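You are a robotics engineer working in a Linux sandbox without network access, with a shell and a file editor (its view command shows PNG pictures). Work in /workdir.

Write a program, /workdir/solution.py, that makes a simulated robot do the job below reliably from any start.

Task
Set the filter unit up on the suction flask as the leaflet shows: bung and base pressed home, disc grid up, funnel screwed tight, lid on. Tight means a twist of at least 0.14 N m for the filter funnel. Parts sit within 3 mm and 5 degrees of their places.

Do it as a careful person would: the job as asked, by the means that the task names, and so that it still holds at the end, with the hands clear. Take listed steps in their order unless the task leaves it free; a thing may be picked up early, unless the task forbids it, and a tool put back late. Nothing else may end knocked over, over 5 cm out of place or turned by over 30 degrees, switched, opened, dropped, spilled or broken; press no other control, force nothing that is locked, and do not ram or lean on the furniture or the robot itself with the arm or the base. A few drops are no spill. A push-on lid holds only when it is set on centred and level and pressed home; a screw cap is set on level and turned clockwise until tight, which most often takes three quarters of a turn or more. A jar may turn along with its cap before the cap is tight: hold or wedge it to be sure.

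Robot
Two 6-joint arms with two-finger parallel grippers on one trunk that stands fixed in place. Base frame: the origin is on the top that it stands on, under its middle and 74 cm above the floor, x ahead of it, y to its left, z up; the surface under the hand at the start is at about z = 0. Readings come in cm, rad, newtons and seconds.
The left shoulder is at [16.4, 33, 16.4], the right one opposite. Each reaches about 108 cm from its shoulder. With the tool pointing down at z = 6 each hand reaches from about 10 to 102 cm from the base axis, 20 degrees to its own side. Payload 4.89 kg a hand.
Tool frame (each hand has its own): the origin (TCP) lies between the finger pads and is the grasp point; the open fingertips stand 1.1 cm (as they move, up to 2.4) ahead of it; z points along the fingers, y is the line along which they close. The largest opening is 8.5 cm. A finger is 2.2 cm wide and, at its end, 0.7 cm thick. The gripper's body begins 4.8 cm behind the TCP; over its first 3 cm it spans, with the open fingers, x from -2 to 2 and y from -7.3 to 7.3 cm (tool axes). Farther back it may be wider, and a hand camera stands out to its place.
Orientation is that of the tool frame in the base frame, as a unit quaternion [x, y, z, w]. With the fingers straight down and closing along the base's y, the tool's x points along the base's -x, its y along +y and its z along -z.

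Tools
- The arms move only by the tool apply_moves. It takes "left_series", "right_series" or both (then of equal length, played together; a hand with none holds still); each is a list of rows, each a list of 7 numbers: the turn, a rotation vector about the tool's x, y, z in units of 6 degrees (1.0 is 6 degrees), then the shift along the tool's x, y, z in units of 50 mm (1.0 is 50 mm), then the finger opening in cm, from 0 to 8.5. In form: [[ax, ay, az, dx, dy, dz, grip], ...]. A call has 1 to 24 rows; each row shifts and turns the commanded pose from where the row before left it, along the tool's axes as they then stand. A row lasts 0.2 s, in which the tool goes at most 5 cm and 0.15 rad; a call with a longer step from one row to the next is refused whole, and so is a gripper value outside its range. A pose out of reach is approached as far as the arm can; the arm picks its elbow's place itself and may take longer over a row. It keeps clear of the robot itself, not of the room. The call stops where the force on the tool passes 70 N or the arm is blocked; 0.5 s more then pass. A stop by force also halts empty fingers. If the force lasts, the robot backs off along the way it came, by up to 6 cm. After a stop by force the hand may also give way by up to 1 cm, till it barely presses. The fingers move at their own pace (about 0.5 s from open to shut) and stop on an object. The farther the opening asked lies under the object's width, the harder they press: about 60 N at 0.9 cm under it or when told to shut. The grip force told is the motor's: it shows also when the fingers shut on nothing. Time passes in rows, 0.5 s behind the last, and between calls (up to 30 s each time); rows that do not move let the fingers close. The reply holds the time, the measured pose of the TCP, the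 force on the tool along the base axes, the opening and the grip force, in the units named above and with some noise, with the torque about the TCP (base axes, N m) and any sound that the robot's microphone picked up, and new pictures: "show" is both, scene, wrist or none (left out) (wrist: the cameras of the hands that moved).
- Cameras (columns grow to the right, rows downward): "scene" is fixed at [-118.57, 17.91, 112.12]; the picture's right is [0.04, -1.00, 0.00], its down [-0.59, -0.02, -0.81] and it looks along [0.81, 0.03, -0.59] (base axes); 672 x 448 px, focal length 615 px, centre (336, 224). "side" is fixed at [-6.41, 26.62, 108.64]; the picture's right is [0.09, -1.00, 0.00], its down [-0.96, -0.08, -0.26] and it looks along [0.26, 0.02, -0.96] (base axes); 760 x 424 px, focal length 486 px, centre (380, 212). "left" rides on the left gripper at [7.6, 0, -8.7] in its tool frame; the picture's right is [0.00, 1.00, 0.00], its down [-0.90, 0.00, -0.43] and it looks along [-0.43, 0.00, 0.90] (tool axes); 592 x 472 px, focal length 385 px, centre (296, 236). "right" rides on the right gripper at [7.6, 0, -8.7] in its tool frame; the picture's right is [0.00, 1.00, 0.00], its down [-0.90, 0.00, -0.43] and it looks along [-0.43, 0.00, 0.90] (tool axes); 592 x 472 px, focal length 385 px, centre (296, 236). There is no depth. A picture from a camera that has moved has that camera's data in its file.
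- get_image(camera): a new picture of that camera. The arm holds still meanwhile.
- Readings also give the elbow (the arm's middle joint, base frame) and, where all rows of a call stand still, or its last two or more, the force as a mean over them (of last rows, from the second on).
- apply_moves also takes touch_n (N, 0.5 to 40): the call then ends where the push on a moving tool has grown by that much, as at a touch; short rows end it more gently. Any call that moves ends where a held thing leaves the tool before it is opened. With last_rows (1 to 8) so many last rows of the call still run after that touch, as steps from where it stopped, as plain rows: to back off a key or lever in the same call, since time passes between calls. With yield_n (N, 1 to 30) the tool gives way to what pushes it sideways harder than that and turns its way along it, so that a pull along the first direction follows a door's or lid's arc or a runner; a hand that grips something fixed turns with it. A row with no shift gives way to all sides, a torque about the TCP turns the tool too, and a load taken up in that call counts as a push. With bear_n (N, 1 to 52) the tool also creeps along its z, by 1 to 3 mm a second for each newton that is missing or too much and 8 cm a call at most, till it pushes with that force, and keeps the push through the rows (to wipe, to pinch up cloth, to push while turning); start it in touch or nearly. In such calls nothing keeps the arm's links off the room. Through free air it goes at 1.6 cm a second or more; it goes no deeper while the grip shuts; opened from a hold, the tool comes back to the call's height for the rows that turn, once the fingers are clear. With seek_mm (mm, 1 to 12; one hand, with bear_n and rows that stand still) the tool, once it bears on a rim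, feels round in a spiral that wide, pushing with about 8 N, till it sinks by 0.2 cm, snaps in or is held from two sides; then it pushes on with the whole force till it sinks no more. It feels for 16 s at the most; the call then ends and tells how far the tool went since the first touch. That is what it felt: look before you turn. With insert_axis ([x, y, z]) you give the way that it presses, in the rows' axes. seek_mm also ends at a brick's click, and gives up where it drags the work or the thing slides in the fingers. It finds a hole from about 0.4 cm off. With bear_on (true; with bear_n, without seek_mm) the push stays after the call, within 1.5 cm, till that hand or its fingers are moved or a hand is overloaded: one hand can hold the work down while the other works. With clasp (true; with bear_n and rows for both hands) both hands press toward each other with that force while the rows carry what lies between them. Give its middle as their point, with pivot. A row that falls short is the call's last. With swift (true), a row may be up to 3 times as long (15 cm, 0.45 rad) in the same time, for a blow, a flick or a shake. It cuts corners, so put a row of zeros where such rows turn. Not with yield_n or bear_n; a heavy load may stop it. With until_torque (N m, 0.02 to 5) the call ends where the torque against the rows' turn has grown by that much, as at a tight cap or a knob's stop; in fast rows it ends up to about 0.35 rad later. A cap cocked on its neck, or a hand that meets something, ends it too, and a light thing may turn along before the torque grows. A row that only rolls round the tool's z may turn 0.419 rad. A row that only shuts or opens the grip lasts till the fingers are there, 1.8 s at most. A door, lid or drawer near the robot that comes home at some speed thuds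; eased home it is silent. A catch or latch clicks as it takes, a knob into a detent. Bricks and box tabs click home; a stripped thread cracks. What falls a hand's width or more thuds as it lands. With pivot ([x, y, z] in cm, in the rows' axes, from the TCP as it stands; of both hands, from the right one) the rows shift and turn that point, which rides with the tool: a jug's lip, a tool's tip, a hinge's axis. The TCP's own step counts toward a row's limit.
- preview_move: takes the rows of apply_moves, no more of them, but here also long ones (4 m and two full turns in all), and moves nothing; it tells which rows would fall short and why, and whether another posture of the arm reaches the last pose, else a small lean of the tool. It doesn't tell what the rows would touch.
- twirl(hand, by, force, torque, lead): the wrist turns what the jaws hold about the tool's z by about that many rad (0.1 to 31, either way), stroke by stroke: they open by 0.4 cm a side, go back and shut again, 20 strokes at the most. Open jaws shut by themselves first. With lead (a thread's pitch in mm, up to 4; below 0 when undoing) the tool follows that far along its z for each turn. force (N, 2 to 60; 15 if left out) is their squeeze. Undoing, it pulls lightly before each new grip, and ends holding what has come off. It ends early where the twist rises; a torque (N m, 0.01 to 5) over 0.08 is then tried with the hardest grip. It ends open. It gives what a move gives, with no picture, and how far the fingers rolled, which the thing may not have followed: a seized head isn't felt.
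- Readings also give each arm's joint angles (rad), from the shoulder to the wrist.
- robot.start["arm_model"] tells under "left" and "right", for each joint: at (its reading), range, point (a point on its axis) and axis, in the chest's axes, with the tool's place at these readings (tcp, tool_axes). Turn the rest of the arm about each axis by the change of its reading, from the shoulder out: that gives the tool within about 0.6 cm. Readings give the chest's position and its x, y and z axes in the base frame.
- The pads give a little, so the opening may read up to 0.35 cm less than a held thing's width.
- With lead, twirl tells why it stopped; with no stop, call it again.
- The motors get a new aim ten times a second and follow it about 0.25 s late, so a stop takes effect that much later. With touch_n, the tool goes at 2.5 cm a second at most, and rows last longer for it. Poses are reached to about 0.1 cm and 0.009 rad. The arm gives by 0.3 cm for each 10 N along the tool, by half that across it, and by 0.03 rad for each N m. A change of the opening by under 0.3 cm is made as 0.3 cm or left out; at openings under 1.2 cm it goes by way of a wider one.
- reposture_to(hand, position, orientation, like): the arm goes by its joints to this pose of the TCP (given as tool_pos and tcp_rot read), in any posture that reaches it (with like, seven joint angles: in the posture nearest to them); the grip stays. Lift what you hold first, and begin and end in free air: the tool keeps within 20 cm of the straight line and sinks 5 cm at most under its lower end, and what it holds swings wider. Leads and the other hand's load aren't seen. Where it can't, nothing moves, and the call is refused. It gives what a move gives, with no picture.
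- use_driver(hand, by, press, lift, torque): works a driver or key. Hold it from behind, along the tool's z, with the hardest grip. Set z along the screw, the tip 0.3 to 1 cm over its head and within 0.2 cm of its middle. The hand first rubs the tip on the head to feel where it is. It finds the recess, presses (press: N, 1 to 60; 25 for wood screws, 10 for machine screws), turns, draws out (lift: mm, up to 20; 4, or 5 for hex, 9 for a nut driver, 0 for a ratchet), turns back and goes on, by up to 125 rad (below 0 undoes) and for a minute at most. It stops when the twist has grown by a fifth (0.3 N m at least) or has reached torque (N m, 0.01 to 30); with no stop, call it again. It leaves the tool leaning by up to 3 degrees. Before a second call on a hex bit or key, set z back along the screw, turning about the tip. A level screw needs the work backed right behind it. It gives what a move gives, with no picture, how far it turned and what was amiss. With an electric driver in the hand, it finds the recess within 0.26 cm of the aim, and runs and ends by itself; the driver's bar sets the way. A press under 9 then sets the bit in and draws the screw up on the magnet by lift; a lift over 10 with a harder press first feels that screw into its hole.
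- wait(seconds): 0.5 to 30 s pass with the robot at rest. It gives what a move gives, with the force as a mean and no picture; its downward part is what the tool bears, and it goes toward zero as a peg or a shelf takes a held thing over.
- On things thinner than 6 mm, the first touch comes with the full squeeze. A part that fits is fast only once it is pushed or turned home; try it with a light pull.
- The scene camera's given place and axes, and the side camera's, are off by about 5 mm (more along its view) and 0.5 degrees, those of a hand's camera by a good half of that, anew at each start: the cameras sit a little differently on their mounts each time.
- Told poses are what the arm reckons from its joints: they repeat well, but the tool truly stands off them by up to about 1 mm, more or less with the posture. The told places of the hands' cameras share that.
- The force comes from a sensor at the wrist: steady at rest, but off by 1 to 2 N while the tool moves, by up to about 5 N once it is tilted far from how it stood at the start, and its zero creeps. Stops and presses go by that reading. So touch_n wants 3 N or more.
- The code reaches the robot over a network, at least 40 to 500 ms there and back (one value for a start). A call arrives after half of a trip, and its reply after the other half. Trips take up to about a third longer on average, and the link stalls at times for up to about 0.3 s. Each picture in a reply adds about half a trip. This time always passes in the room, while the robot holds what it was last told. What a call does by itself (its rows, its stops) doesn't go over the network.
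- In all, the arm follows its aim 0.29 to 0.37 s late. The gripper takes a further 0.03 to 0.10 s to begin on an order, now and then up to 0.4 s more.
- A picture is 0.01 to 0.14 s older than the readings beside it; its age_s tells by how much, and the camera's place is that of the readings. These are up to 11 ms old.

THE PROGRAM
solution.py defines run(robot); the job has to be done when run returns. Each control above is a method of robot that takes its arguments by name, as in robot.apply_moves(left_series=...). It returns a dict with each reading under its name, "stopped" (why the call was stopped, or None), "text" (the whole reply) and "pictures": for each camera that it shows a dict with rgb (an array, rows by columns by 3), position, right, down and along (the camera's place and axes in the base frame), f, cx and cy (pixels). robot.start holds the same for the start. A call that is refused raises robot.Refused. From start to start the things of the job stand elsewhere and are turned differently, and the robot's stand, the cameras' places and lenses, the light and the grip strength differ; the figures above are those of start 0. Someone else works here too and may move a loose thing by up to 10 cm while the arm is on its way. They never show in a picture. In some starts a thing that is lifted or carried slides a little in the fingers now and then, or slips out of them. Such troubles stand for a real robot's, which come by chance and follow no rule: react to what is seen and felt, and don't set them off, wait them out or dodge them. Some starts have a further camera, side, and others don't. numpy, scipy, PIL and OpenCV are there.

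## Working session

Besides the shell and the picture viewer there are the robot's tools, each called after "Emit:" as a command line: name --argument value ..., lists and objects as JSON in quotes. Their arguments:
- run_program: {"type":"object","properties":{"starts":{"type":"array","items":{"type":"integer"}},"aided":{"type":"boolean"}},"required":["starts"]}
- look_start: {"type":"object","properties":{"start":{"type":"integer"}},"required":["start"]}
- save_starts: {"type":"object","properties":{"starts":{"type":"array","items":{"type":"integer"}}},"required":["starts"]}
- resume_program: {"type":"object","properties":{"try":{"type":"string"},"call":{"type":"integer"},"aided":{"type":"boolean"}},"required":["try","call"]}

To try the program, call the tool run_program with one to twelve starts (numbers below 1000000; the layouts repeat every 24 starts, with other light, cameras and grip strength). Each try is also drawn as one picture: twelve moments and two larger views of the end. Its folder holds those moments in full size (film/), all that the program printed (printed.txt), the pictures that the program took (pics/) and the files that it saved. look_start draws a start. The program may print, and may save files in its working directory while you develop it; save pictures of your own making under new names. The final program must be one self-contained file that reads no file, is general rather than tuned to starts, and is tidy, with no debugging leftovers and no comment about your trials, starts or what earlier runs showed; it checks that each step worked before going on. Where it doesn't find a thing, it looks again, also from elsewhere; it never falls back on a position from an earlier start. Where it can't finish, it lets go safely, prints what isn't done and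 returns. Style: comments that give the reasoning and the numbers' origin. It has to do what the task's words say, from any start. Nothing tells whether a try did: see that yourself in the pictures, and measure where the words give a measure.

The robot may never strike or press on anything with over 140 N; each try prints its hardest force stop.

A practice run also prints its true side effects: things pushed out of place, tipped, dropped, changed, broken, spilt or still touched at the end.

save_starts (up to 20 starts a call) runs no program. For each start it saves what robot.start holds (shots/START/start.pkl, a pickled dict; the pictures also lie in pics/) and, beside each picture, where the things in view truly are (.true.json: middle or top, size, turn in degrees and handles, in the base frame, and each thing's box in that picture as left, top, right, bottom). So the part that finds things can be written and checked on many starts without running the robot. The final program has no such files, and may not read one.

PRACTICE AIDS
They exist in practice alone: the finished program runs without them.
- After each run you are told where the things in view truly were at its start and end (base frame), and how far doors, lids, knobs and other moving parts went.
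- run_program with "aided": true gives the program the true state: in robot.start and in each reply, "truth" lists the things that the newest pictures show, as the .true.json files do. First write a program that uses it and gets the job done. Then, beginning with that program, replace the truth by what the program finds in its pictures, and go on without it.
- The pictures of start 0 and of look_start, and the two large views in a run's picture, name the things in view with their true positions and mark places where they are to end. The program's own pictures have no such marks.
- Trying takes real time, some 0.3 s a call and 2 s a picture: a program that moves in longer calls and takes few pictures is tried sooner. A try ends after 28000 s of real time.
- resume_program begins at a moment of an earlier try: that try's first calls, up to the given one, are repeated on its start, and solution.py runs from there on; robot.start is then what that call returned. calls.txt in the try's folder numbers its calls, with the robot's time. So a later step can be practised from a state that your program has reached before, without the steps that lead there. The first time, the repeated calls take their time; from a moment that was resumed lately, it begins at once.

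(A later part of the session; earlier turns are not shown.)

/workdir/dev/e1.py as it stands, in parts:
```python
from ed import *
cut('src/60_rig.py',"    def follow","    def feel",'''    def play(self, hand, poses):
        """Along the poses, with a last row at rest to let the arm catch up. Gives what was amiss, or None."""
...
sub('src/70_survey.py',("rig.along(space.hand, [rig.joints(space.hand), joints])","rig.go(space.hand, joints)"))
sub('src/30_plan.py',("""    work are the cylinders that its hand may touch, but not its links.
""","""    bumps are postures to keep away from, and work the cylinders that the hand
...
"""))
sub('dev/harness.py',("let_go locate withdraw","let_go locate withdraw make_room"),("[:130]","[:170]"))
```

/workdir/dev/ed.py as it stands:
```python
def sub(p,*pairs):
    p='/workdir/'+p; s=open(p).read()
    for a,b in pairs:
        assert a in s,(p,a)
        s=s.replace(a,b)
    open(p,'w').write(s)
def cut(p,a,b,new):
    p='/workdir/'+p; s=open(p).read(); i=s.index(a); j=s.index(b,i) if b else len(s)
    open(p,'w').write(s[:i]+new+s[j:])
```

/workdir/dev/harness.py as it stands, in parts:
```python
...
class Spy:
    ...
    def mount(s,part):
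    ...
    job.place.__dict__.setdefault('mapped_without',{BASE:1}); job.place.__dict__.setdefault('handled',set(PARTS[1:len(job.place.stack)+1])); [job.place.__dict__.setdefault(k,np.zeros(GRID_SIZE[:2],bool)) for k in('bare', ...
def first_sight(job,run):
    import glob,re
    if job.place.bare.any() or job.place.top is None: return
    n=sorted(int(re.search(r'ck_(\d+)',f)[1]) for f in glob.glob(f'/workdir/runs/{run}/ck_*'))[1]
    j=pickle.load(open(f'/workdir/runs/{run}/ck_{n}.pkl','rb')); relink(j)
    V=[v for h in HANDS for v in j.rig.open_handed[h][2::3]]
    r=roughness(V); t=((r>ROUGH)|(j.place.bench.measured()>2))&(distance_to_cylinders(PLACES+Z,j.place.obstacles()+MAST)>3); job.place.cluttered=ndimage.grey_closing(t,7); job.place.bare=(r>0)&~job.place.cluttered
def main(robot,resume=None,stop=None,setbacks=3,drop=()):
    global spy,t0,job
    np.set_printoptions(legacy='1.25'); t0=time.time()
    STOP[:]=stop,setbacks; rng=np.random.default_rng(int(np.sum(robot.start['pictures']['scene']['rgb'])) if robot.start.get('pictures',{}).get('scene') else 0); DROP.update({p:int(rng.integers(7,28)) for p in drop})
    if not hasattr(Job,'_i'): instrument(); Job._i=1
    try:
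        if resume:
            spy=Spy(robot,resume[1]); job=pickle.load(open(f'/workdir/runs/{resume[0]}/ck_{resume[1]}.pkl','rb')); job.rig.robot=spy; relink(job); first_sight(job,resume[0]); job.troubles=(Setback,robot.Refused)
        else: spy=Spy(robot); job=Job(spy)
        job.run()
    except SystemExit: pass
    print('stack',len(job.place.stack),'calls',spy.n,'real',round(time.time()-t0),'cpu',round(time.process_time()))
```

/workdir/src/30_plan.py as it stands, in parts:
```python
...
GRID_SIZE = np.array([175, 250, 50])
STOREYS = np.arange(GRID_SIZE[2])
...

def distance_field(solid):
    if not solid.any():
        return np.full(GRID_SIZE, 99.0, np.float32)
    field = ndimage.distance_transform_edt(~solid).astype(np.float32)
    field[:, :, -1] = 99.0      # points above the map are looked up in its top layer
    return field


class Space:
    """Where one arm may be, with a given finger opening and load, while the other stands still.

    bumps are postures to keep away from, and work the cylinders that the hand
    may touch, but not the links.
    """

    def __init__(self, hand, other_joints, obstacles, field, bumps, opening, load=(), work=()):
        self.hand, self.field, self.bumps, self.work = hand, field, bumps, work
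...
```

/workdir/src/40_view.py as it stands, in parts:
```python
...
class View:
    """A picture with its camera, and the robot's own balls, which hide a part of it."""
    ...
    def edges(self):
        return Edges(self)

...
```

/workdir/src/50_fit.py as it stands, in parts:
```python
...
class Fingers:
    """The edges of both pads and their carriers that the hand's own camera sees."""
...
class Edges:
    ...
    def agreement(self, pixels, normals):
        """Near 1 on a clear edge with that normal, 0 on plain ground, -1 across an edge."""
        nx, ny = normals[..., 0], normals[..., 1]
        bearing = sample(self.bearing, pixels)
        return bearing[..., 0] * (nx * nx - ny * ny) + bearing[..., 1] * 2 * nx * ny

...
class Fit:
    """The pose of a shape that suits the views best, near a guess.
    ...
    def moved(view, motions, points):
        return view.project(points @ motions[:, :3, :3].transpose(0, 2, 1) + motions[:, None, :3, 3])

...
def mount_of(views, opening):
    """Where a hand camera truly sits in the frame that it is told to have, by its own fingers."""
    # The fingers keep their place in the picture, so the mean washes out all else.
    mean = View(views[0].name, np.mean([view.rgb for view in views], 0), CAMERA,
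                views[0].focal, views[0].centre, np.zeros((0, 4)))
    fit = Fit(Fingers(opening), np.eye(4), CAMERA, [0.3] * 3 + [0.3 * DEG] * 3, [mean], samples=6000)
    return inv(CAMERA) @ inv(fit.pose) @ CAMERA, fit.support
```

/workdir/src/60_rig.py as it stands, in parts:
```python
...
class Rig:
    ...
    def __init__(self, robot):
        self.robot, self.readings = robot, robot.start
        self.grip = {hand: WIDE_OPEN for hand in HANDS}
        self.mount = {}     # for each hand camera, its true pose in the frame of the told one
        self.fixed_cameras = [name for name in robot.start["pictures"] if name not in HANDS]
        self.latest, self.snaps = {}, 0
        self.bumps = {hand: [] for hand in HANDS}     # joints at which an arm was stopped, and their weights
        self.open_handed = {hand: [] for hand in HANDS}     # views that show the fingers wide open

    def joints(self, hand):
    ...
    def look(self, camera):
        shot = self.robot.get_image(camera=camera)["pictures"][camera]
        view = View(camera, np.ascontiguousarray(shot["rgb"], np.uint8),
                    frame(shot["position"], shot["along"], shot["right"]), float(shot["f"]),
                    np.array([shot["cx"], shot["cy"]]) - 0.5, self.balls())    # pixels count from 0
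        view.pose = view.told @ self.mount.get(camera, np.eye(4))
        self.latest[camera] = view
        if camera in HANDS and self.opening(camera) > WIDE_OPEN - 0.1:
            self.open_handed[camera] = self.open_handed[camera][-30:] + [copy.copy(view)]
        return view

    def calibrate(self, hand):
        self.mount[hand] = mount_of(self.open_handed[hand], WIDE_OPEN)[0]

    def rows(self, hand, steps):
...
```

```bash
cd /workdir; cat src/40_view.py; grep -n "edges\.\|\.colours\|robot_mask" src/5*.py src/[6789]*.py | cut -c1-170; sed -n 75,135p src/70_survey.py
```

```text
# ---------------------------------------------------------------------------
# Pictures, and the map of the bench that is made from them.
# ---------------------------------------------------------------------------

# A hand camera in its tool frame, as the robot's description gives it.
CAMERA = frame([7.6, 0, -8.7], [-0.4316, 0, 0.902], Y)


class View:
    """A picture with its camera, and the robot's own balls, which hide a part of it."""

    def __init__(self, name, rgb, told, focal, centre, balls):
        self.name, self.focal, self.centre, self.balls = name, focal, centre, balls
        self.rgb, self.shape = rgb, rgb.shape[:2]
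        self.told = told
        self.pose = told        # until the error of the camera's mount is known
        self.held = []          # the (solid, pose) of what the hand carries before its camera

    def edges(self):
        return Edges(self)

    def colours(self):
        return colour_masks(self)

    @property
    def eye(self):
        return self.pose[:3, 3]

    @property
    def tool(self):
        """Where the tool was that carries the camera."""
        return self.told @ inv(CAMERA)

    def project(self, points):
        local = (points - self.eye) @ self.pose[:3, :3]
        return self.centre + self.focal * local[..., :2] / np.maximum(local[..., 2:], 1e-3)

    def rays(self, pixels):
        local = (np.asarray(pixels) - self.centre) / self.focal
        return local @ self.pose[:3, :2].T + self.pose[:3, 2]

    def at_height(self, pixels, height):
        rays = self.rays(pixels)
        return self.eye + rays * ((height - self.eye[2]) / rays[..., 2])[..., None]

    def homography(self, height):
        """From x and y on a level plane to pixels."""
        lens = np.diag([self.focal, self.focal, 1.0])
        lens[:2, 2] = self.centre
        return lens @ self.pose[:3, :3].T @ np.c_[X, Y, height * Z - self.eye]

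    def inside(self, pixels, border=3):
        return np.all((pixels >= border) & (pixels <= np.array(self.shape[::-1]) - 1 - border), -1)

    def shows(self, points, border=3):
        """Which points lie in the picture with no part of the robot before them."""
        shown = self.inside(self.project(points), border)
        shown[shown] = ~behind_balls(self.eye, points[shown], self.balls)
        return shown

    def hidden(self, points, things):
        """Which points lie behind any of some (solid, pose) pairs."""
        hidden = np.zeros(len(points), bool)
        for solid, pose in things:
            hidden |= solid.hides(apply(inv(pose), points), apply(inv(pose), self.eye))
        return hidden

    def robot_mask(self):
        mask = np.zeros(self.shape, np.uint8)
        ring = np.array([heading(a) for a in circle(16)])
        for ball in self.balls:
            if (ball[:3] - self.eye) @ self.pose[:3, 2] > ball[3]:
                rim = apply(frame(ball[:3], ball[:3] - self.eye), 1.1 * ball[3] * ring)
                cv2.fillPoly(mask, [np.clip(self.project(rim), -9999, 9999).astype(np.int32)], 1)
        return cv2.dilate(mask, np.ones((9, 9), np.uint8)) > 0

    def grey(self):
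        return self.rgb.astype(np.float32).mean(2)


def behind_balls(eye, points, balls):
    rays, offsets = unit(points - eye), balls[:, :3] - eye
    along = rays @ offsets.T
    chord = balls[:, 3] ** 2 - norm(offsets) ** 2 + along ** 2
    return np.any((chord > 0) & (along > 0) & (along < norm(points - eye)[:, None]), 1)


def sample(image, pixels):
    """The image's values at pixels given as (rows, columns, 2)."""
    return cv2.remap(image, pixels.astype(np.float32), None, cv2.INTER_LINEAR,
                     borderMode=cv2.BORDER_REPLICATE)


def detail(view):
    """The picture's fine pattern, its local energy, and the energy of mere grain."""
    grey = np.log(view.grey() + 12)
    pattern = cv2.GaussianBlur(grey, (0, 0), 0.9) - cv2.GaussianBlur(grey, (0, 0), 2.5)
    energy = cv2.blur(pattern * pattern, (7, 7))
    return pattern, energy, np.percentile(energy, 30)


def stereo(views):
    """Points on edges and print, from pictures taken a few cm apart.

    The others are laid over the first by way of level planes, from the floor
    up; a pixel takes the height at which they agree, if that height is unique.
    Also gives, for every second pixel, the greatest height that it may have.
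    """
    first = views[0]
    own, energy, grain = detail(first)
    top = first.eye[2]
    heights = top - 1 / np.linspace(1 / (top + 85), 1 / (top - 33), 110)
    others = [(view, detail(view)[0] * ~view.robot_mask()) for view in views[1:]]
    cost = np.zeros((len(heights),) + own[::2, ::2].shape, np.float32)
    for k, height in enumerate(heights):
        for view, image in others:
            warp = view.homography(height) @ inv(first.homography(height))
            laid = cv2.warpPerspective(image, warp, first.shape[::-1],
                                       flags=cv2.INTER_LINEAR | cv2.WARP_INVERSE_MAP)
            mismatch = cv2.blur((own - laid) ** 2, (7, 7))
            mismatch /= energy + cv2.blur(laid * laid, (7, 7)) + grain
            cost[k] += mismatch[::2, ::2] / len(others)
    index = np.arange(len(heights))[:, None, None]
    best, least = cost.argmin(0), cost.min(0)
    ceiling = np.where(least < 0.35, heights[np.max(index * (cost < least + 0.1), 0)], 99.0)
    rival = np.where(np.abs(index - best) > 4, cost, 9).min(0)
    rows, columns = np.nonzero((least < 0.15) & (rival > 2 * least + 0.12) & (best > 0)
                               & (best < len(heights) - 1)
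                               & ((energy > 8 * grain) & ~first.robot_mask())[::2, ::2])
    k = best[rows, columns]
    before, at, after = (cost[k + d, rows, columns] for d in (-1, 0, 1))
    fine = k + 0.5 * (before - after) / (before - 2 * at + after + 1e-6)
    points = first.at_height(2.0 * np.c_[columns, rows], np.interp(fine, index.ravel(), heights))
    # Farther off than a metre, the error in depth passes a cell of the map.
    points = points[(points[:, 2] > 1.2) & (norm(points - first.eye) < 100)]
    on_robot = norm(points[:, None] - first.balls[:, :3]) < first.balls[:, 3] + 1.8
    return points[~on_robot.any(1)], ceiling


PLACES = np.dstack([*np.indices(GRID_SIZE[:2]), np.zeros(GRID_SIZE[:2])]) + GRID_LOW
# From just under a shoulder's housing to just over a standing leaflet.
LEVELS = np.arange(9.0, 28.0, 2.0)
VOXELS = (PLACES[:, :, None] + LEVELS[:, None] * Z).astype(np.float32)


def within(radius, point):
    """The map's cells round a point."""
    return norm(PLACES[..., :2] - point[:2]) < radius


class BenchMap:
    """What stands on the bench, as heights.

    Stereo alone misses too much. So the space that the arms sweep counts as
    occupied until a picture has looked through it, onto something plain or
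    onto something that is measured to lie farther on.
    """

    def __init__(self):
        self.points, self.rays, self.origins = np.zeros((0, 3)), np.zeros((0, 3)), np.zeros(0)
        self.stations = 0       # how many have been added; origins tells from which each point is
        self.doubt = np.ones(VOXELS.shape[:3], bool)
        self.void = np.zeros(GRID_SIZE, bool)
        self.tries = np.zeros(VOXELS.shape[:3], int)
        self.flask_found = False
        self.heights = self.field = None

    def clear(self, balls):
        """Nothing else is where the robot starts. The rim is what plans keep between it and the map."""
        for ball in balls[balls[:, 2] - balls[:, 3] < LEVELS[-1] + 2]:
            near = within(ball[3] + 1.9, ball)
            half = np.sqrt((ball[3] + 1.9) ** 2 - norm(PLACES[near] - flat(ball[:3])) ** 2)[:, None]
            self.doubt[near] &= (LEVELS > ball[2] + half) | (LEVELS < ball[2] - half) & (ball[2] > 20)
            self.void[near] |= np.abs(STOREYS - ball[2]) < half

    def look_through(self, view, ceiling=99.0):
        _, energy, grain = detail(view)
        robot = view.robot_mask()[::2, ::2]
        ceiling = np.where((energy[::2, ::2] > 6 * grain) & ~robot, ceiling, 0.0)
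        ceiling = ndimage.grey_dilation(ceiling, 5)     # allows for the error in the camera's pose
        pixels = view.project(VOXELS[self.doubt])
        inside = view.inside(pixels, 6)
        columns, rows = (pixels[inside] / 2).astype(int).T
        where = tuple(np.argwhere(self.doubt)[inside].T)
        self.tries[where] += ~robot[rows, columns] & (view.name in HANDS)
        self.doubt[where] = robot[rows, columns] | (LEVELS[where[2]] < ceiling[rows, columns])

    def add(self, views):
        points, ceiling = stereo(views)
        self.points = np.vstack([self.points, points])
        self.rays = np.vstack([self.rays, unit(points - views[0].eye)])
        self.origins = np.r_[self.origins, np.full(len(points), self.stations)]
        self.stations += 1
        self.look_through(views[0], ceiling)
        for view in views[1:]:
            self.look_through(view)

    def forget(self, cylinders, since):
        """Takes out a thing that is kept track of by itself, and has been there since some station."""
        # Stereo fattens an edge by up to 2 cm, and errs by more along the line of sight.
        kept = np.all([distance_to_cylinders(self.points + along * self.rays, cylinders) > 2.2
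                       for along in (-2, 0, 2, 4)], 0) | (self.origins < since)
        self.points, self.rays, self.origins = self.points[kept], self.rays[kept], self.origins[kept]
        self.doubt[self.doubt] = distance_to_cylinders(VOXELS[self.doubt], cylinders) > 4

    def trim(self):
        """Takes the fringe off what is in doubt: look_through leaves about 2 cm round everything."""
        self.doubt = ndimage.binary_erosion(self.doubt, np.ones((5, 5, 1)), border_value=1)
        self.update()

    def measured(self):
        count = np.zeros(GRID_SIZE)
        np.add.at(count, cells(self.points), 1)
        # A real edge gives a run of points; a mismatch stands alone.
        solid = (count > 0) & (27 * ndimage.uniform_filter(count, 3) > 7.5)
        heights = np.max(solid * STOREYS, 2).astype(float)
        return ndimage.grey_closing(heights, 5)     # blank faces between their edges

    def suspect(self, measured):
        """The doubtful voxels that could rest on others: nothing floats, and little overhangs."""
        suspect = self.doubt.copy()
        if self.flask_found:
            # The flask is the one slim thing that is tall enough to matter and hard to measure.
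            feet = ndimage.grey_opening(suspect[..., 0], 3) | (measured >= LEVELS[0])
            islands = ndimage.label(ndimage.grey_dilation(feet, 3))[0]
            spans = [0] + [max(islands[box].shape) for box in ndimage.find_objects(islands)]
            suspect[..., 0] &= np.array(spans)[islands] > 31
        for k in range(1, len(LEVELS)):
            suspect[..., k] &= ndimage.binary_dilation(suspect[..., k - 1], iterations=2)
        return suspect & (LEVELS > measured[..., None])

    def update(self):
        measured = self.measured()
        self.heights = np.maximum(measured, np.max(self.suspect(measured) * LEVELS, 2))
        self.field = distance_field(under(measured) | under(self.heights) & ~self.void)
src/50_fit.py:158:            score += view.edges.agreement(pixels, normals[some]).mean(1) * len(points)
src/50_fit.py:174:                misses, clear = view.edges.nearest(pixels, normals, reach)
src/50_fit.py:175:                aligned = view.edges.agreement((pixels + misses[:, None] * normals)[None], normals)[0]
src/54_find.py:11:    logs = np.log(view.edges.smooth + 8)
src/54_find.py:14:    bench = (~view.robot_mask() & (np.abs(red - blue) < 0.15)).astype(np.float32)
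src/54_find.py:39:            votes[bands == band, k] = view.edges.agreement(
src/54_find.py:46:    inner, outer = (sample(view.colours[colour], view.project(places[:, None] + ring(radius, 0, 12)))
src/54_find.py:92:        middle, left, right = (np.log(sample(view.edges.smooth, view.project(points + k * aside)).mean(2) + 8)
src/54_find.py:117:    values = np.concatenate([sample(view.colours[colour], view.project(points)[None])[0][view.shows(points)]
src/80_place.py:5:# The merit from which a fit counts as the part. Glass and amber plastic show few of their edges.
        ground = np.clip(wanted - self.times_seen, 0, 2)[::4, ::4] * 16
        # A small patch of doubt beside a shoulder keeps the whole arm from turning.
        matters = wanted ** 2 + 12 * sum(within(24, shoulder_of(hand)) for hand in HANDS)
        air = self.bench.suspect(self.bench.measured()) * 0.7 ** self.bench.tries
        air = (air * matters[..., None])[::2, ::2, ::4] * [2, 1, 0.5]
        return (np.vstack([PLACES[::4, ::4][ground > 0], VOXELS[::2, ::2, ::4][air > 0.6]]),
                np.r_[ground[ground > 0], air[air > 0.6]])

    def in_the_picture(self, space, joints):
        """The balls of the robot and of its load, with one arm in that posture."""
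        load = apply(tool_poses(space.hand, joints)[0], space.load[:, :3])
        return np.vstack([self.rig.balls(**{space.hand: joints}), np.c_[load, space.load[:, 3] + 0.5]])

    def offers(self, space, points, weights, toward):
        """The stations that would show enough, each with its worth."""
        hand, now = space.hand, self.rig.joints(space.hand)
        triples = stations(space, now, toward)
        joints, room = space.rate(triples)
        fit = room > min(0.0, space.clearance(now) - 0.05)
        trial = copy.copy(self.rig.latest[hand])
        for poses, q in zip(triples[fit], joints[fit]):
            trial.pose, trial.balls = poses[0] @ CAMERA, self.in_the_picture(space, q[0])
            gain = weights @ covered(trial, points)
            if gain > 150 and not any(norm(view.eye - trial.eye) < 10 and angle(
                    view.pose[:3, 2], trial.pose[:3, 2]) < 0.3 for view in self.views):
                yield gain / (1 + norm((q[0] - now) * LEVER) / 600), space, q

    def visit_best(self, wanted, toward):
        """One more station; False if none helps."""
        rig, needs = self.rig, self.needs(wanted)
        offers = [offer for hand in HANDS for offer in self.offers(self.space_of(hand), *needs, toward)]
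        for _, space, triple in sorted(offers, key=lambda offer: -offer[0]):
            route = Route(space, rig.joints(space.hand), triple[0], 2.5)
            if space.no_tighter(triple, route.start, 0.0).all() and route.free(route.start, route.goal):
                views = []
                for joints in triple:
                    rig.go(space.hand, joints)
                    views.append(rig.look(space.hand))
                    views[-1].balls = self.in_the_picture(space, rig.joints(space.hand))
                self.bench.add(views)
                self.bench.update()
                self.views.append(views[0])
                self.times_seen += covered(views[0], PLACES)
                return True
        return False

    def cover(self, wanted, most, toward):
        """Visits stations until each cell was seen as often as wanted says."""
        for _ in range(most):
            if not self.visit_best(wanted, toward):
                break
        for camera in self.rig.fixed_cameras:
            self.bench.look_through(self.rig.look(camera))
        self.bench.update()
        for hand in HANDS:
            self.rig.calibrate(hand)
        for view in self.views:
            view.pose = view.told @ self.rig.mount[view.name]
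```

```bash
cd /workdir; cat src/00_head.py; sed -n 1,30p src/10_geometry.py; grep -n "class Edges" -A48 src/50_fit.py
```

```text
"""Sets the filter unit up on the suction flask: bung, base, disc, funnel, lid.

The hand cameras first map the bench and find the parts, by fitting their
outlines to edges in the pictures. Each part is then taken with a hold from
which it can reach its seat (by way of the bench, if it has to be turned over
or passed to the other hand), lined up by eye and let down by touch. Bung and
base are pressed till they snap, and the funnel is turned till it withstands
the twist. Every step is checked. After a setback the hands are freed, what is
lost is looked for, and the step is begun anew.
"""
import collections
import contextlib
import copy
import functools
import itertools

import cv2
import numpy as np
from scipy import ndimage
from scipy.spatial.transform import Rotation

# ---------------------------------------------------------------------------
# Geometry. Lengths are in cm, angles in rad, poses are 4 x 4 matrices.
# ---------------------------------------------------------------------------

X, Y, Z = np.eye(3)
HANDS = ("left", "right")
OTHER = {"left": "right", "right": "left"}
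DEG = np.pi / 180


class Setback(Exception):
    """A step did not work out; it may be tried again from a fresh look."""


class Blocked(Setback):
    """The arm met something where the way was thought to be free."""


class Slipped(Setback):
75:class Edges:
76-    """The edges of one view."""
77-
78-    def __init__(self, view):
79-        self.smooth = cv2.GaussianBlur(view.rgb.astype(np.float32), (0, 0), 0.8)
80-        gx, gy = (cv2.Sobel(self.smooth, -1, *order, scale=1 / 8) for order in ((1, 0), (0, 1)))
81-        xx, yy, xy = (cv2.GaussianBlur((a * b).sum(2), (0, 0), 1.2)
82-                      for a, b in ((gx, gx), (gy, gy), (gx, gy)))
83-        self.grain = np.percentile(xx + yy, 35) + 0.1
84-        # The gradient's direction at twice its angle, so that its sign drops out.
85-        self.bearing = np.dstack([xx - yy, 2 * xy]) / (xx + yy + 8 * self.grain)[..., None]
86-
87-    def agreement(self, pixels, normals):
88-        """Near 1 on a clear edge with that normal, 0 on plain ground, -1 across an edge."""
89-        nx, ny = normals[..., 0], normals[..., 1]
90-        bearing = sample(self.bearing, pixels)
91-        return bearing[..., 0] * (nx * nx - ny * ny) + bearing[..., 1] * 2 * nx * ny
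92-
93-    def nearest(self, pixels, normals, reach):
94-        """How far along each normal the likeliest edge lies, and how clear it is (0 to 1)."""
95-        steps = np.arange(-2 * reach - 1.5, 2 * reach + 1.6, 0.5)
96-        across = pixels[:, None] + steps[:, None] * normals[:, None]
97-        along = (normals[:, ::-1] * [1, -1])[:, None]
98-        profile = sum(sample(self.smooth, across + t * along) for t in (-2, -1, 0, 1, 2)) / 5
99-        slope = norm(profile[:, 2:] - profile[:, :-2])
100-        before, at, after, steps = slope[:, :-2], slope[:, 1:-1], slope[:, 2:], steps[2:-2]
101-        peak = (at >= before) & (at > after)
102-        choice = np.argmax(peak * np.sqrt(at) * np.exp(-0.5 * (steps / reach) ** 2), 1)
103-        before, at, after, peak = (a[np.arange(len(a)), choice] for a in (before, at, after, peak))
104-        fine = np.clip(0.25 * (before - after) / np.minimum(before - 2 * at + after, -1e-6), -0.3, 0.3)
105-        return steps[choice] + fine, peak * at ** 2 / (at ** 2 + 8 * self.grain)
106-
107-
108-class Fit:
109-    """The pose of a shape that suits the views best, near a guess.
110-
111-    spread tells how far the guess may be off: three shifts along the axes of
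112-    the frame about, then three turns round them; 0 holds one fixed. others are
113-    the (solid, pose) pairs that may hide it. support is the share of the
114-    outline that lies on edges, and count how many of its points show.
115-    """
116-
117-    def __init__(self, shape, guess, about, spread, views, others=(), samples=1500, polish=True):
118-        self.shape, self.guess, self.about = shape, guess, about
119-        self.spread, self.views, self.others = np.array(spread, float), views, others
120-        results = self.search(samples)
121-        if polish:
122-            results = [self.refine(start) for start in [np.zeros(6)] + [r[2] for r in results]]
123-        self.support, self.count, self.offset = max(
```

```bash
cd /workdir; python3 - <<'E'
import sys; sys.path.insert(0,'dev')
from ed import *
cut('src/30_plan.py','def distance_field','class Space','''def distance_field(solid):
    """How far each cell is from the nearest solid one. Storey by storey, this takes little memory."""
    squares = np.full(GRID_SIZE, 99 ** 2, np.float32)
    for storey in np.flatnonzero(solid.any((0, 1))):
        level = np.float32(ndimage.distance_transform_edt(~solid[:, :, storey]))
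        np.minimum(squares, level[:, :, None] ** 2 + np.float32(STOREYS - storey) ** 2, out=squares)
    squares[:, :, -1] = 99 ** 2     # points above the map are looked up in its top layer
    return np.sqrt(squares)


''')
sub('src/40_view.py',('count = np.zeros(GRID_SIZE)','count = np.zeros(GRID_SIZE, np.float32)'))
E
grep -n "def mount_of" -A30 src/50_fit.py; cd dev; python3 t3.py
```

```text
194:def mount_of(views, opening):
195-    """Where a hand camera truly sits in the frame that it is told to have, by its own fingers."""
196-    # The fingers keep their place in the picture, so the mean washes out all else.
197-    mean = View(views[0].name, np.mean([view.rgb for view in views], 0), CAMERA,
198-                views[0].focal, views[0].centre, np.zeros((0, 4)))
199-    fit = Fit(Fingers(opening), np.eye(4), CAMERA, [0.3] * 3 + [0.3 * DEG] * 3, [mean], samples=6000)
200-    return inv(CAMERA) @ inv(fit.pose) @ CAMERA, fit.support
import peak 95 ['50652', '45984'] 0.7
ck peak 143 ['101196', '45984'] 0.7
10 peak 149 ['107252', '45984'] 0.7
update peak 177 ['135024', '46676'] 0.9
('stereo', 995, np.float64(3762030.680038832)) peak 237 ['136100', '48812'] 2.0
('flask', array([ 31.9 , -30.94,   5.5 ])) peak 257 ['213956', '50052'] 5.7
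('bung', array([ 31.9 , -30.94,  11.05])) peak 258 ['214472', '50052'] 8.5
('base', array([23.9 , -8.1 ,  2.62])) peak 316 ['191324', '50116'] 28.7
('disc', array([ 36.65, -16.25,   0.46])) peak 316 ['246000', '50116'] 35.1
('funnel', array([ 49.59, -34.34,   2.72])) peak 323 ['199900', '50116'] 51.0
('lid', array([ 14.65, -21.85,   1.38])) peak 323 ['254708', '50116'] 59.7
plan peak 323 ['254724', '50116'] 60.8
```

```bash
cd /workdir; python3 - <<'E'
import sys; sys.path.insert(0,'dev')
from ed import *
s=open('src/50_fit.py').read(); i=s.index('def mount_of')
open('src/50_fit.py','w').write(s[:i]+'''def mount_of(view, picture):
    """Where a view's hand camera truly sits in the frame that it is told to have, by its wide open fingers."""
    fingers = View(view.name, picture, CAMERA, view.focal, view.centre, np.zeros((0, 4)))
    fit = Fit(Fingers(WIDE_OPEN), np.eye(4), CAMERA, [0.3] * 3 + [0.3 * DEG] * 3, [fingers], samples=6000)
    return inv(CAMERA) @ inv(fit.pose) @ CAMERA
''')
sub('src/60_rig.py',('''        self.open_handed = {hand: [] for hand in HANDS}     # views that show the fingers wide open
''','''        # The sum and the number of each hand's pictures that show its fingers wide open.
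        self.picture_sum, self.picture_count = collections.Counter(), collections.Counter()
'''),('''            self.open_handed[camera] = self.open_handed[camera][-30:] + [copy.copy(view)]
''','''            self.picture_sum[camera] += view.rgb.astype(np.float32)
            self.picture_count[camera] += 1
'''),('''        self.mount[hand] = mount_of(self.open_handed[hand], WIDE_OPEN)[0]
''','''        """The fingers keep their place in the picture, so the mean washes out all else."""
        self.mount[hand] = mount_of(self.latest[hand], self.picture_sum[hand] / self.picture_count[hand])
'''))
sub('dev/harness.py',("def first_sight(job,run):\n","def first_sight(job,run):\n    o=job.rig.__dict__.pop('open_handed',None)\n    if o: job.rig.picture_sum={h:sum(v.rgb.astype(np.float32) for v in o[h]) for h in o}; job.rig.picture_count={h:len(o[h]) for h in o}\n"))
E
sed -n 1,74p src/50_fit.py; sed -n 123,192p src/50_fit.py
```

```text
# ---------------------------------------------------------------------------
# Fitting the outline of a known shape to the edges in pictures.
# ---------------------------------------------------------------------------

class Solid:
    """A solid of revolution, given in (radius, height).

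    rims are the circles that show as edges, walls the lines whose silhouettes
    do, and sections the polygons that can't be seen through.
    """

    GRAIN = 0.02

    def __init__(self, rims, walls, sections):
        self.rims, self.walls = np.array(rims, float), np.array(walls, float)
        mask = np.zeros((int(27 / self.GRAIN), int(5 / self.GRAIN)), np.uint8)
        for section in sections:
            cv2.fillPoly(mask, [np.rint(np.add(section, [0, 1]) / self.GRAIN).astype(np.int32)], 1)
        self.mask = cv2.erode(mask, np.ones((5, 5), np.uint8)) > 0      # no rim hides itself

    def hides(self, points, eye):
        # Each ray is followed for 21 cm from where it comes near, in steps that begin short for thin walls.
        toward = unit(eye - points)
        near = points + toward * np.maximum(np.sum((4 * Z - points) * toward, 1) - 10, 0)[:, None]
        ray = near[:, None] + toward[:, None] * np.arange(0.08, 4.6, 0.04)[:, None] ** 2
        rows = np.clip(np.rint((ray[..., 2] + 1) / self.GRAIN), 0, len(self.mask) - 1)
        columns = np.minimum(np.rint(norm(ray[..., :2]) / self.GRAIN), self.mask.shape[1] - 1)
        return self.mask[rows.astype(int), columns.astype(int)].any(1)

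    def outline(self, eye):
        """Points on the edges that show from eye, and the edges' directions there."""
        spacing = np.clip(norm(eye) / 70, 0.25, 0.5)
        points, tangents = [], []
        for r, z in self.rims:
            out = np.array([heading(a) for a in circle(int(2 * np.pi * r / spacing) + 1)])
            points.append(r * out + z * Z)
            tangents.append(np.cross(Z, out))
        for (r0, z0), (r1, z1) in self.walls:
            cosine = (r0 + (r1 - r0) / (z1 - z0) * (eye[2] - z0)) / max(norm(eye[:2]), 1e-3)
            for side in (-1, 1) if abs(cosine) < 0.97 else ():
                out = heading(np.arctan2(eye[1], eye[0]) + side * np.arccos(cosine))
                edge = straight_edge(r0 * out + z0 * Z, r1 * out + z1 * Z, spacing * 0.7)
                points.append(edge[0])
                tangents.append(edge[1])
        points, tangents = np.vstack(points), np.vstack(tangents)
        shown = ~self.hides(points, eye)
        return points[shown], tangents[shown]


def straight_edge(a, b, spacing):
    count = int(norm(b - a) / spacing) + 1
    return a + np.outer((np.arange(count) + 0.5) / count, b - a), np.tile(unit(b - a), (count, 1))


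class Fingers:
    """The edges of both pads and their carriers that the hand's own camera sees."""

    # x, then y from the pad's face, then z from the tip.
    EDGES = np.array([[[-1.1, 0, -3.4], [-1.1, 0, -0.6]],
                      [[-0.6, 0, 0], [0.6, 0, 0]],
                      [[0.92, 0.1, -0.11], [0.92, 0.6, -0.11]],
                      [[1.1, 0.65, -3.6], [1.1, 0.65, -1.0]],
                      [[1.1, 0.135, -3.6], [1.1, 0.135, -0.6]],
                      [[1.1, 0.2, -3.75], [1.1, 0.6, -3.75]]])

    def __init__(self, opening):
        self.tip = np.array([0, opening / 2, fingertip(opening)])

    def outline(self, eye):
        edges = [straight_edge(*(ends + self.tip) * [1, side, 1], 0.05 * np.sqrt(norm(ends[1] - ends[0])))
                 for ends in self.EDGES for side in (-1, 1)]
        return tuple(np.vstack(column) for column in zip(*edges))


        self.support, self.count, self.offset = max(
            results, key=lambda result: result[0] - 0.003 * np.sum(result[2] ** 2))
        self.pose = self.motion(self.offset) @ guess

    def motion(self, offsets):
        """The moves that offsets stand for; these are counted in spreads."""
        twists = offsets * self.spread
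        local = np.tile(np.eye(4), twists.shape[:-1] + (1, 1))
        local[..., :3, :3] = Rotation.from_rotvec(twists[..., 3:]).as_matrix()
        local[..., :3, 3] = twists[..., :3]
        return self.about @ local @ inv(self.about)

    def outlines(self, offset):
        """For each view: the points that show, their pixels and their normals."""
        pose = self.motion(offset) @ self.guess
        for view in self.views:
            points, tangents = self.shape.outline(apply(inv(pose), view.eye))
            points, tangents = apply(pose, points), tangents @ pose[:3, :3].T
            shown = view.shows(points) & ~view.hidden(points, [*self.others, *view.held])
            if shown.any():
                pixels = view.project(points[shown])
                along = unit(view.project((points + 0.05 * tangents)[shown]) - pixels)
                yield view, points[shown], pixels, along[:, ::-1] * [1, -1]

    @staticmethod
    def moved(view, motions, points):
        return view.project(points @ motions[:, :3, :3].transpose(0, 2, 1) + motions[:, None, :3, 3])

    def search(self, samples):
        """The best few of many random offsets, each with its rough support and count."""
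        offsets = np.random.default_rng(0).uniform(-2, 2, (samples, 6)) * (self.spread > 0)
        motions, score, count = self.motion(offsets), np.zeros(samples), 0
        for view, points, _, normals in self.outlines(np.zeros(6)):
            some = slice(None, None, len(points) // 120 + 1)
            pixels = self.moved(view, motions, points[some])
            score += view.edges.agreement(pixels, normals[some]).mean(1) * len(points)
            count += len(points)
        results = []
        for _ in range(3):
            best = np.argmax(score)
            results.append((score[best] / max(count, 20), count, offsets[best]))
            score[norm(offsets - offsets[best]) < 0.5] = -count
        return results

    def refine(self, offset):
        """Gauss-Newton steps onto the nearest edges, looking less far each time."""
        for reach in (3.0, 2.5, 2.0, 1.5, 1.2, 1.0, 1.0):
            matrix, pull, hits = np.eye(6), -offset, []
            nudges = self.motion(offset + 0.01 * np.eye(6)) @ inv(self.motion(offset))
            for view, points, pixels, normals in self.outlines(offset):
                slopes = np.sum((self.moved(view, nudges, points) - pixels) * normals, 2) / 0.01
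                misses, clear = view.edges.nearest(pixels, normals, reach)
                aligned = view.edges.agreement((pixels + misses[:, None] * normals)[None], normals)[0]
                weights = clear * (aligned > 0) / (1 + (misses / (0.7 * reach)) ** 2) ** 2
                # Neighbouring points err together, so that each counts as good to only 2 px.
                matrix += slopes * weights @ slopes.T / 4
                pull = pull + slopes @ (weights * misses) / 4
                hits += list(np.clip(1.5 * aligned, 0, 1) * clear * (np.abs(misses) < 1.3))
            offset = offset + np.linalg.solve(matrix, pull)
        return sum(hits) / max(len(hits), 20), len(hits), offset


def refit(solid, guess, about, close, wide, views, others):
    """A fit within the close spread, unless one within the wide spread is plainly better."""
    near = Fit(solid, guess, about, close, views, others, 1000)
    far = Fit(solid, guess, about, wide, views, others, 12000)
    if far.support < near.support + 0.06 + 5 / max(far.count, 20):
        return near
    return Fit(solid, far.pose, about, close, views, others, 1000)
```

```bash
cd /workdir; python3 - <<'E'
import sys; sys.path.insert(0,'dev')
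from ed import *
sub('src/50_fit.py',('''            pixels = self.moved(view, motions, points[some])
            score += view.edges.agreement(pixels, normals[some]).mean(1) * len(points)
''','''            for k in range(0, samples, 500):
                pixels = self.moved(view, motions[k:k + 500], points[some])
                score[k:k + 500] += view.edges.agreement(pixels, normals[some]).mean(1) * len(points)
'''))
sub('dev/harness.py',("'cpu',round(time.process_time()))","'cpu',round(time.process_time()),'MB',__import__('resource').getrusage(0).ru_maxrss//1024)"))
E
cat solution.py
```

```text
import sys; sys.path.insert(0,'/workdir/dev')
import harness
def run(robot): harness.main(robot,setbacks=12)
```

Emit:
run_program --starts '[118,126,127,128,129,130,131,132,133,134]' --aided true

```text
start 118: the program ran to its end; ended at 644 s after 324 calls; force stops 0; side effects: none; picture: runs/062_start118/film.png
truly, at the start (base frame, cm): suction flask middle [32.5, -29.6, 5.5], turned -165.0 degrees; filter disc middle [14.0, -29.6, 0.5], turned 80.0 degrees; funnel lid middle [29.0, -48.0, 1.3], turned 23.0 degrees; silicone bung middle [14.0, -19.1, 1.4], turned 126.0 degrees; filter base middle [26.6, -6.2, 2.8], turned 160.0 degrees; filter funnel middle [49.3, -35.0, 2.8], turned -140.0 degrees; filter leaflet middle [50.1, -2.2, 13.3], turned -55.0 degrees; green oxygen sensor middle [54.2, -55.6, 4.3], turned -45.0 degrees; blue acidity sensor middle [56.7, -58.1, 4.3], turned -45.0 degrees; yellow turbidity sensor middle [59.3, -60.7, 4.3], turned -45.0 degrees; red conductivity sensor middle [61.8, -63.2, 4.3], turned -45.0 degrees; wiper shaft middle [64.4, -65.7, 5.5], turned -45.0 degrees; sensor holder middle [60.8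, -62.2, 2.5], turned -45.0 degrees; wiper brush middle [67.7, -69.0, 4.0], turned -45.0 degrees
truly, at the end (base frame, cm): suction flask middle [32.5, -29.2, 5.5], turned 157.0 degrees; filter disc middle [32.8, -29.3, 15.9], turned 59.0 degrees; funnel lid middle [32.7, -29.3, 23.3], turned -173.0 degrees; silicone bung middle [32.7, -29.3, 11.1], turned 64.0 degrees; filter base middle [32.7, -29.3, 11.7], turned 4.0 degrees; filter funnel middle [32.7, -29.3, 18.7], turned -161.0 degrees
The filter unit is set up.
stack 6 calls 324 real 988 cpu 164 MB 320

start 126: the program ran to its end; ended at 576 s after 317 calls; force stops 0; side effects: none; picture: runs/062_start126/film.png
truly, at the start (base frame, cm): suction flask middle [50.8, -24.7, 5.5], turned -121.0 degrees; filter disc middle [58.3, -46.6, 0.5], turned 161.0 degrees; funnel lid middle [42.7, -37.9, 1.3], turned 84.0 degrees; silicone bung middle [38.6, -18.6, 1.4], turned 143.0 degrees; filter base middle [60.3, -33.1, 2.8], turned -140.0 degrees; filter funnel middle [47.0, -12.5, 2.8], turned -32.0 degrees; filter leaflet middle [38.3, -70.0, 13.3], turned 129.0 degrees; green oxygen sensor middle [23.6, -8.1, 4.3], turned 135.0 degrees; blue acidity sensor middle [21.1, -5.5, 4.3], turned 135.0 degrees; yellow turbidity sensor middle [18.5, -3.0, 4.3], turned 135.0 degrees; red conductivity sensor middle [16.0, -0.4, 4.3], turned 135.0 degrees; wiper shaft middle [13.4, 2.1, 5.5], turned 135.0 degrees; sensor holder middle [17.0, -1.4, 2.5], turned 135.0 degrees; wiper brush middle [10.1, 5.4, 4.0], turned 135.0 degrees; stem holder middle [68.2, -54.1, 1.8], turned 135.0 degrees
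truly, at the end (base frame, cm): suction flask middle [50.8, -25.0, 5.5], turned -165.0 degrees; filter disc middle [51.1, -25.0, 15.9], turned 132.0 degrees; funnel lid middle [51.0, -25.0, 23.3], turned 113.0 degrees; silicone bung middle [51.1, -25.0, 11.1], turned 106.0 degrees; filter base middle [51.1, -25.0, 11.7], turned -16.0 degrees; filter funnel middle [51.1, -25.0, 18.7], turned -122.0 degrees
Trouble with the disc: the fingers did not get hold of it.
The filter unit is set up.
stack 6 calls 317 real 928 cpu 144 MB 311

start 127: the program ran to its end; ended at 654 s after 321 calls; force stops 0; side effects: none; picture: runs/062_start127/film.png
truly, at the start (base frame, cm): suction flask middle [37.5, -35.9, 5.5], turned 121.0 degrees; filter disc middle [71.3, -41.8, 0.5], turned 89.0 degrees; funnel lid middle [51.9, -15.2, 1.3], turned 151.0 degrees; silicone bung middle [57.7, -23.2, 1.4], turned -166.0 degrees; filter base middle [55.9, -52.0, 2.8], turned -108.0 degrees; filter funnel middle [41.9, -49.4, 2.8], turned 24.0 degrees; filter leaflet middle [30.6, -69.0, 13.3], turned 133.0 degrees; green oxygen sensor middle [23.6, -8.1, 4.3], turned 135.0 degrees; stem holder middle [68.2, -54.1, 1.8], turned 135.0 degrees; blue acidity sensor middle [21.1, -5.5, 4.3], turned 135.0 degrees
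truly, at the end (base frame, cm): suction flask middle [39.6, -33.3, 5.5], turned 113.0 degrees; filter disc middle [39.7, -33.5, 15.9], turned -18.0 degrees; funnel lid middle [39.6, -33.5, 23.3], turned 0.0 degrees; silicone bung middle [39.7, -33.5, 11.1], turned 168.0 degrees; filter base middle [39.7, -33.5, 11.7], turned -105.0 degrees; filter funnel middle [39.7, -33.5, 18.7], turned 89.0 degrees
The filter unit is set up.
stack 6 calls 321 real 1077 cpu 173 MB 338

start 128: the program ran to its end; ended at 1032 s after 491 calls; force stops 0; side effects: none; picture: runs/062_start128/film.png
truly, at the start (base frame, cm): suction flask middle [20.6, -32.4, 5.5], turned -45.0 degrees; filter disc middle [-2.9, -23.8, 0.5], turned -111.0 degrees; funnel lid middle [44.2, -48.1, 1.3], turned -85.0 degrees; silicone bung middle [10.2, -26.3, 1.4], turned 23.0 degrees; filter base middle [17.4, -14.7, 2.8], turned -144.0 degrees; filter funnel middle [25.7, -50.7, 2.8], turned -175.0 degrees; filter leaflet middle [39.2, -6.4, 13.3], turned -55.0 degrees; stem holder middle [6.0, -13.1, 1.8], turned -45.0 degrees
truly, at the end (base frame, cm): suction flask middle [24.6, -30.2, 5.5], turned -63.0 degrees; filter disc middle [24.5, -30.0, 15.9], turned -167.0 degrees; funnel lid middle [24.6, -30.0, 23.3], turned -130.0 degrees; silicone bung middle [24.5, -30.0, 11.1], turned 31.0 degrees; filter base middle [24.5, -30.0, 11.7], turned 63.0 degrees; filter funnel middle [24.5, -30.0, 18.7], turned -132.0 degrees
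Trouble with the funnel: it did not go into its seat.
The filter unit is set up.
stack 6 calls 491 real 1384 cpu 211 MB 320

start 129: the program ran to its end; ended at 849 s after 356 calls; force stops 0; side effects: none; picture: runs/062_start129/film.png
truly, at the start (base frame, cm): suction flask middle [38.8, -27.0, 5.5], turned -143.0 degrees; filter disc middle [24.4, -21.8, 0.5], turned 85.0 degrees; funnel lid middle [20.5, -38.6, 1.3], turned -18.0 degrees; silicone bung middle [39.4, -42.6, 1.4], turned 98.0 degrees; filter base middle [25.9, -4.8, 2.8], turned 110.0 degrees; filter funnel middle [29.6, -58.5, 2.8], turned -108.0 degrees; filter leaflet middle [51.2, -4.1, 13.3], turned -52.0 degrees
truly, at the end (base frame, cm): suction flask middle [39.2, -27.4, 5.5], turned -156.0 degrees; filter disc middle [39.4, -27.3, 15.9], turned -162.0 degrees; funnel lid middle [39.3, -27.4, 23.3], turned 147.0 degrees; silicone bung middle [39.4, -27.3, 11.1], turned 109.0 degrees; filter base middle [39.4, -27.3, 11.7], turned -81.0 degrees; filter funnel middle [39.4, -27.3, 18.7], turned 68.0 degrees
The filter unit is set up.
stack 6 calls 356 real 1174 cpu 197 MB 358

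start 130: the program ran to its end; ended at 1244 s after 602 calls; force stops 0; side effects: none; picture: runs/062_start130/film.png
truly, at the start (base frame, cm): suction flask middle [33.8, -25.5, 5.5], turned 101.0 degrees; filter disc middle [18.9, -46.8, 0.5], turned -43.0 degrees; funnel lid middle [39.4, -56.1, 1.3], turned -169.0 degrees; silicone bung middle [12.3, -30.8, 1.4], turned -78.0 degrees; filter base middle [22.0, -13.0, 2.8], turned -52.0 degrees; filter funnel middle [25.7, -34.9, 2.8], turned 15.0 degrees; filter leaflet middle [46.7, -7.5, 13.3], turned -36.0 degrees
truly, at the end (base frame, cm): suction flask middle [34.7, -25.7, 5.5], turned 94.0 degrees; filter disc middle [34.7, -25.9, 15.9], turned -107.0 degrees; funnel lid middle [34.7, -25.9, 23.3], turned -132.0 degrees; silicone bung middle [34.7, -25.9, 11.1], turned 2.0 degrees; filter base middle [34.7, -25.9, 11.7], turned -93.0 degrees; filter funnel middle [34.7, -25.9, 18.7], turned 72.0 degrees
Trouble with the bung: the fingers did not get hold of it.
Trouble with the bung: no hand can take it where it lies.
Trouble with the bung: no hand can take it where it lies.
Trouble with the bung: no hand can take it where it lies.
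Trouble with the bung: it slipped out of the fingers.
Trouble with the funnel: it did not go into its seat.
The filter unit is set up.
stack 6 calls 602 real 1720 cpu 377 MB 378

start 131: the program ran to its end; ended at 702 s after 323 calls; force stops 0; side effects: none; picture: runs/062_start131/film.png
truly, at the start (base frame, cm): suction flask middle [49.8, -54.0, 5.5], turned -105.0 degrees; filter disc middle [41.3, -24.3, 0.5], turned -22.0 degrees; funnel lid middle [34.6, -32.4, 1.3], turned 74.0 degrees; silicone bung middle [28.6, -14.7, 1.4], turned 3.0 degrees; filter base middle [72.7, -42.6, 4.7], turned 169.0 degrees; filter funnel middle [50.3, -32.8, 2.8], turned 175.0 degrees; filter leaflet middle [30.6, -64.5, 13.3], turned 127.0 degrees; green oxygen sensor middle [23.6, -8.1, 4.3], turned 135.0 degrees; blue acidity sensor middle [21.1, -5.5, 4.3], turned 135.0 degrees; yellow turbidity sensor middle [18.5, -3.0, 4.3], turned 135.0 degrees; stem holder middle [72.7, -42.6, 1.8], turned 169.0 degrees; red conductivity sensor middle [16.0, -0.4, 4.3], turned 135.0 degrees; sensor holder middle [17.0, -1.4, 2.5], turned 135.0 degrees; wiper shaft middle [13.4, 2.1, 5.5], turned 135.0 degrees
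truly, at the end (base frame, cm): suction flask middle [53.5, -55.7, 5.5], turned -177.0 degrees; filter disc middle [53.7, -55.7, 15.9], turned -15.0 degrees; funnel lid middle [53.8, -55.6, 23.3], turned -166.0 degrees; silicone bung middle [53.7, -55.7, 11.1], turned 92.0 degrees; filter base middle [53.7, -55.7, 11.7], turned 25.0 degrees; filter funnel middle [53.7, -55.7, 18.7], turned -145.0 degrees
Trouble with the disc: no hand can take it where it lies.
The filter unit is set up.
stack 6 calls 323 real 1205 cpu 224 MB 344

start 132: the program ran to its end; ended at 969 s after 454 calls; force stops 0; side effects: none; picture: runs/062_start132/film.png
truly, at the start (base frame, cm): suction flask middle [30.4, -20.1, 5.5], turned -45.0 degrees; filter disc middle [25.3, -12.5, 0.5], turned 162.0 degrees; funnel lid middle [28.6, -35.9, 1.3], turned -135.0 degrees; silicone bung middle [33.6, -57.5, 1.4], turned 0.0 degrees; filter base middle [14.7, -16.8, 2.8], turned 51.0 degrees; filter funnel middle [17.5, -28.7, 2.8], turned -24.0 degrees; filter leaflet middle [53.9, -12.6, 13.3], turned -28.0 degrees; stem holder middle [9.5, -9.5, 1.8], turned -45.0 degrees; green oxygen sensor middle [54.2, -55.6, 4.3], turned -45.0 degrees; blue acidity sensor middle [56.7, -58.1, 4.3], turned -45.0 degrees
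truly, at the end (base frame, cm): suction flask middle [30.6, -19.8, 5.5], turned -67.0 degrees; filter disc middle [30.5, -19.6, 15.9], turned 150.0 degrees; funnel lid middle [30.5, -19.6, 23.3], turned 9.0 degrees; silicone bung middle [30.5, -19.6, 11.1], turned 48.0 degrees; filter base middle [30.5, -19.6, 11.7], turned 62.0 degrees; filter funnel middle [30.5, -19.6, 18.7], turned 118.0 degrees
Trouble with the base: it slipped out of the fingers.
Trouble with the disc: it slipped out of the fingers.
The filter unit is set up.
stack 6 calls 454 real 1358 cpu 247 MB 324

start 133: the program ran to its end; ended at 983 s after 392 calls; force stops 0; side effects: none; picture: runs/062_start133/film.png
truly, at the start (base frame, cm): suction flask middle [37.0, -44.4, 5.5], turned 44.0 degrees; filter disc middle [23.5, -28.3, 0.5], turned 132.0 degrees; funnel lid middle [34.0, -26.7, 1.3], turned 43.0 degrees; silicone bung middle [52.8, -43.4, 1.4], turned 22.0 degrees; filter base middle [21.3, -40.1, 2.8], turned -20.0 degrees; filter funnel middle [14.7, -52.8, 2.8], turned -138.0 degrees; filter leaflet middle [57.9, -19.3, 13.3], turned -42.0 degrees
truly, at the end (base frame, cm): suction flask middle [37.6, -44.4, 5.5], turned 11.0 degrees; filter disc middle [37.3, -44.5, 15.9], turned -52.0 degrees; funnel lid middle [37.4, -44.5, 23.3], turned 30.0 degrees; silicone bung middle [37.3, -44.5, 11.1], turned -17.0 degrees; filter base middle [37.3, -44.5, 11.7], turned 18.0 degrees; filter funnel middle [37.3, -44.5, 18.7], turned 105.0 degrees
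Trouble with the disc: it slipped out of the fingers.
The filter unit is set up.
stack 6 calls 392 real 1348 cpu 245 MB 334

start 134: the program ran to its end; ended at 714 s after 330 calls; force stops 1, the hardest at 70 N; side effects: none; picture: runs/062_start134/film.png
truly, at the start (base frame, cm): suction flask middle [20.1, 14.7, 5.5], turned -98.0 degrees; filter disc middle [19.5, 4.8, 0.5], turned 83.0 degrees; funnel lid middle [39.5, 10.2, 1.3], turned 24.0 degrees; silicone bung middle [9.9, 16.9, 1.4], turned -62.0 degrees; filter base middle [39.0, 26.5, 2.8], turned 93.0 degrees; filter funnel middle [13.7, 27.2, 2.8], turned -148.0 degrees; filter leaflet middle [58.0, 23.0, 13.3], turned -81.0 degrees; stem holder middle [25.0, 41.5, 1.8], turned -90.0 degrees; green oxygen sensor middle [24.0, -22.6, 4.3], turned -90.0 degrees
truly, at the end (base frame, cm): suction flask middle [20.4, 14.6, 5.5], turned -131.0 degrees; funnel lid middle [20.6, 14.7, 23.3], turned 20.0 degrees; silicone bung middle [20.6, 14.8, 11.1], turned -101.0 degrees; filter base middle [20.6, 14.8, 11.7], turned -164.0 degrees; filter funnel middle [20.6, 14.8, 18.7], turned 32.0 degrees
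Trouble with the lid: the fingers did not get hold of it.
The filter unit is set up.
stack 6 calls 330 real 1011 cpu 151 MB 360
```

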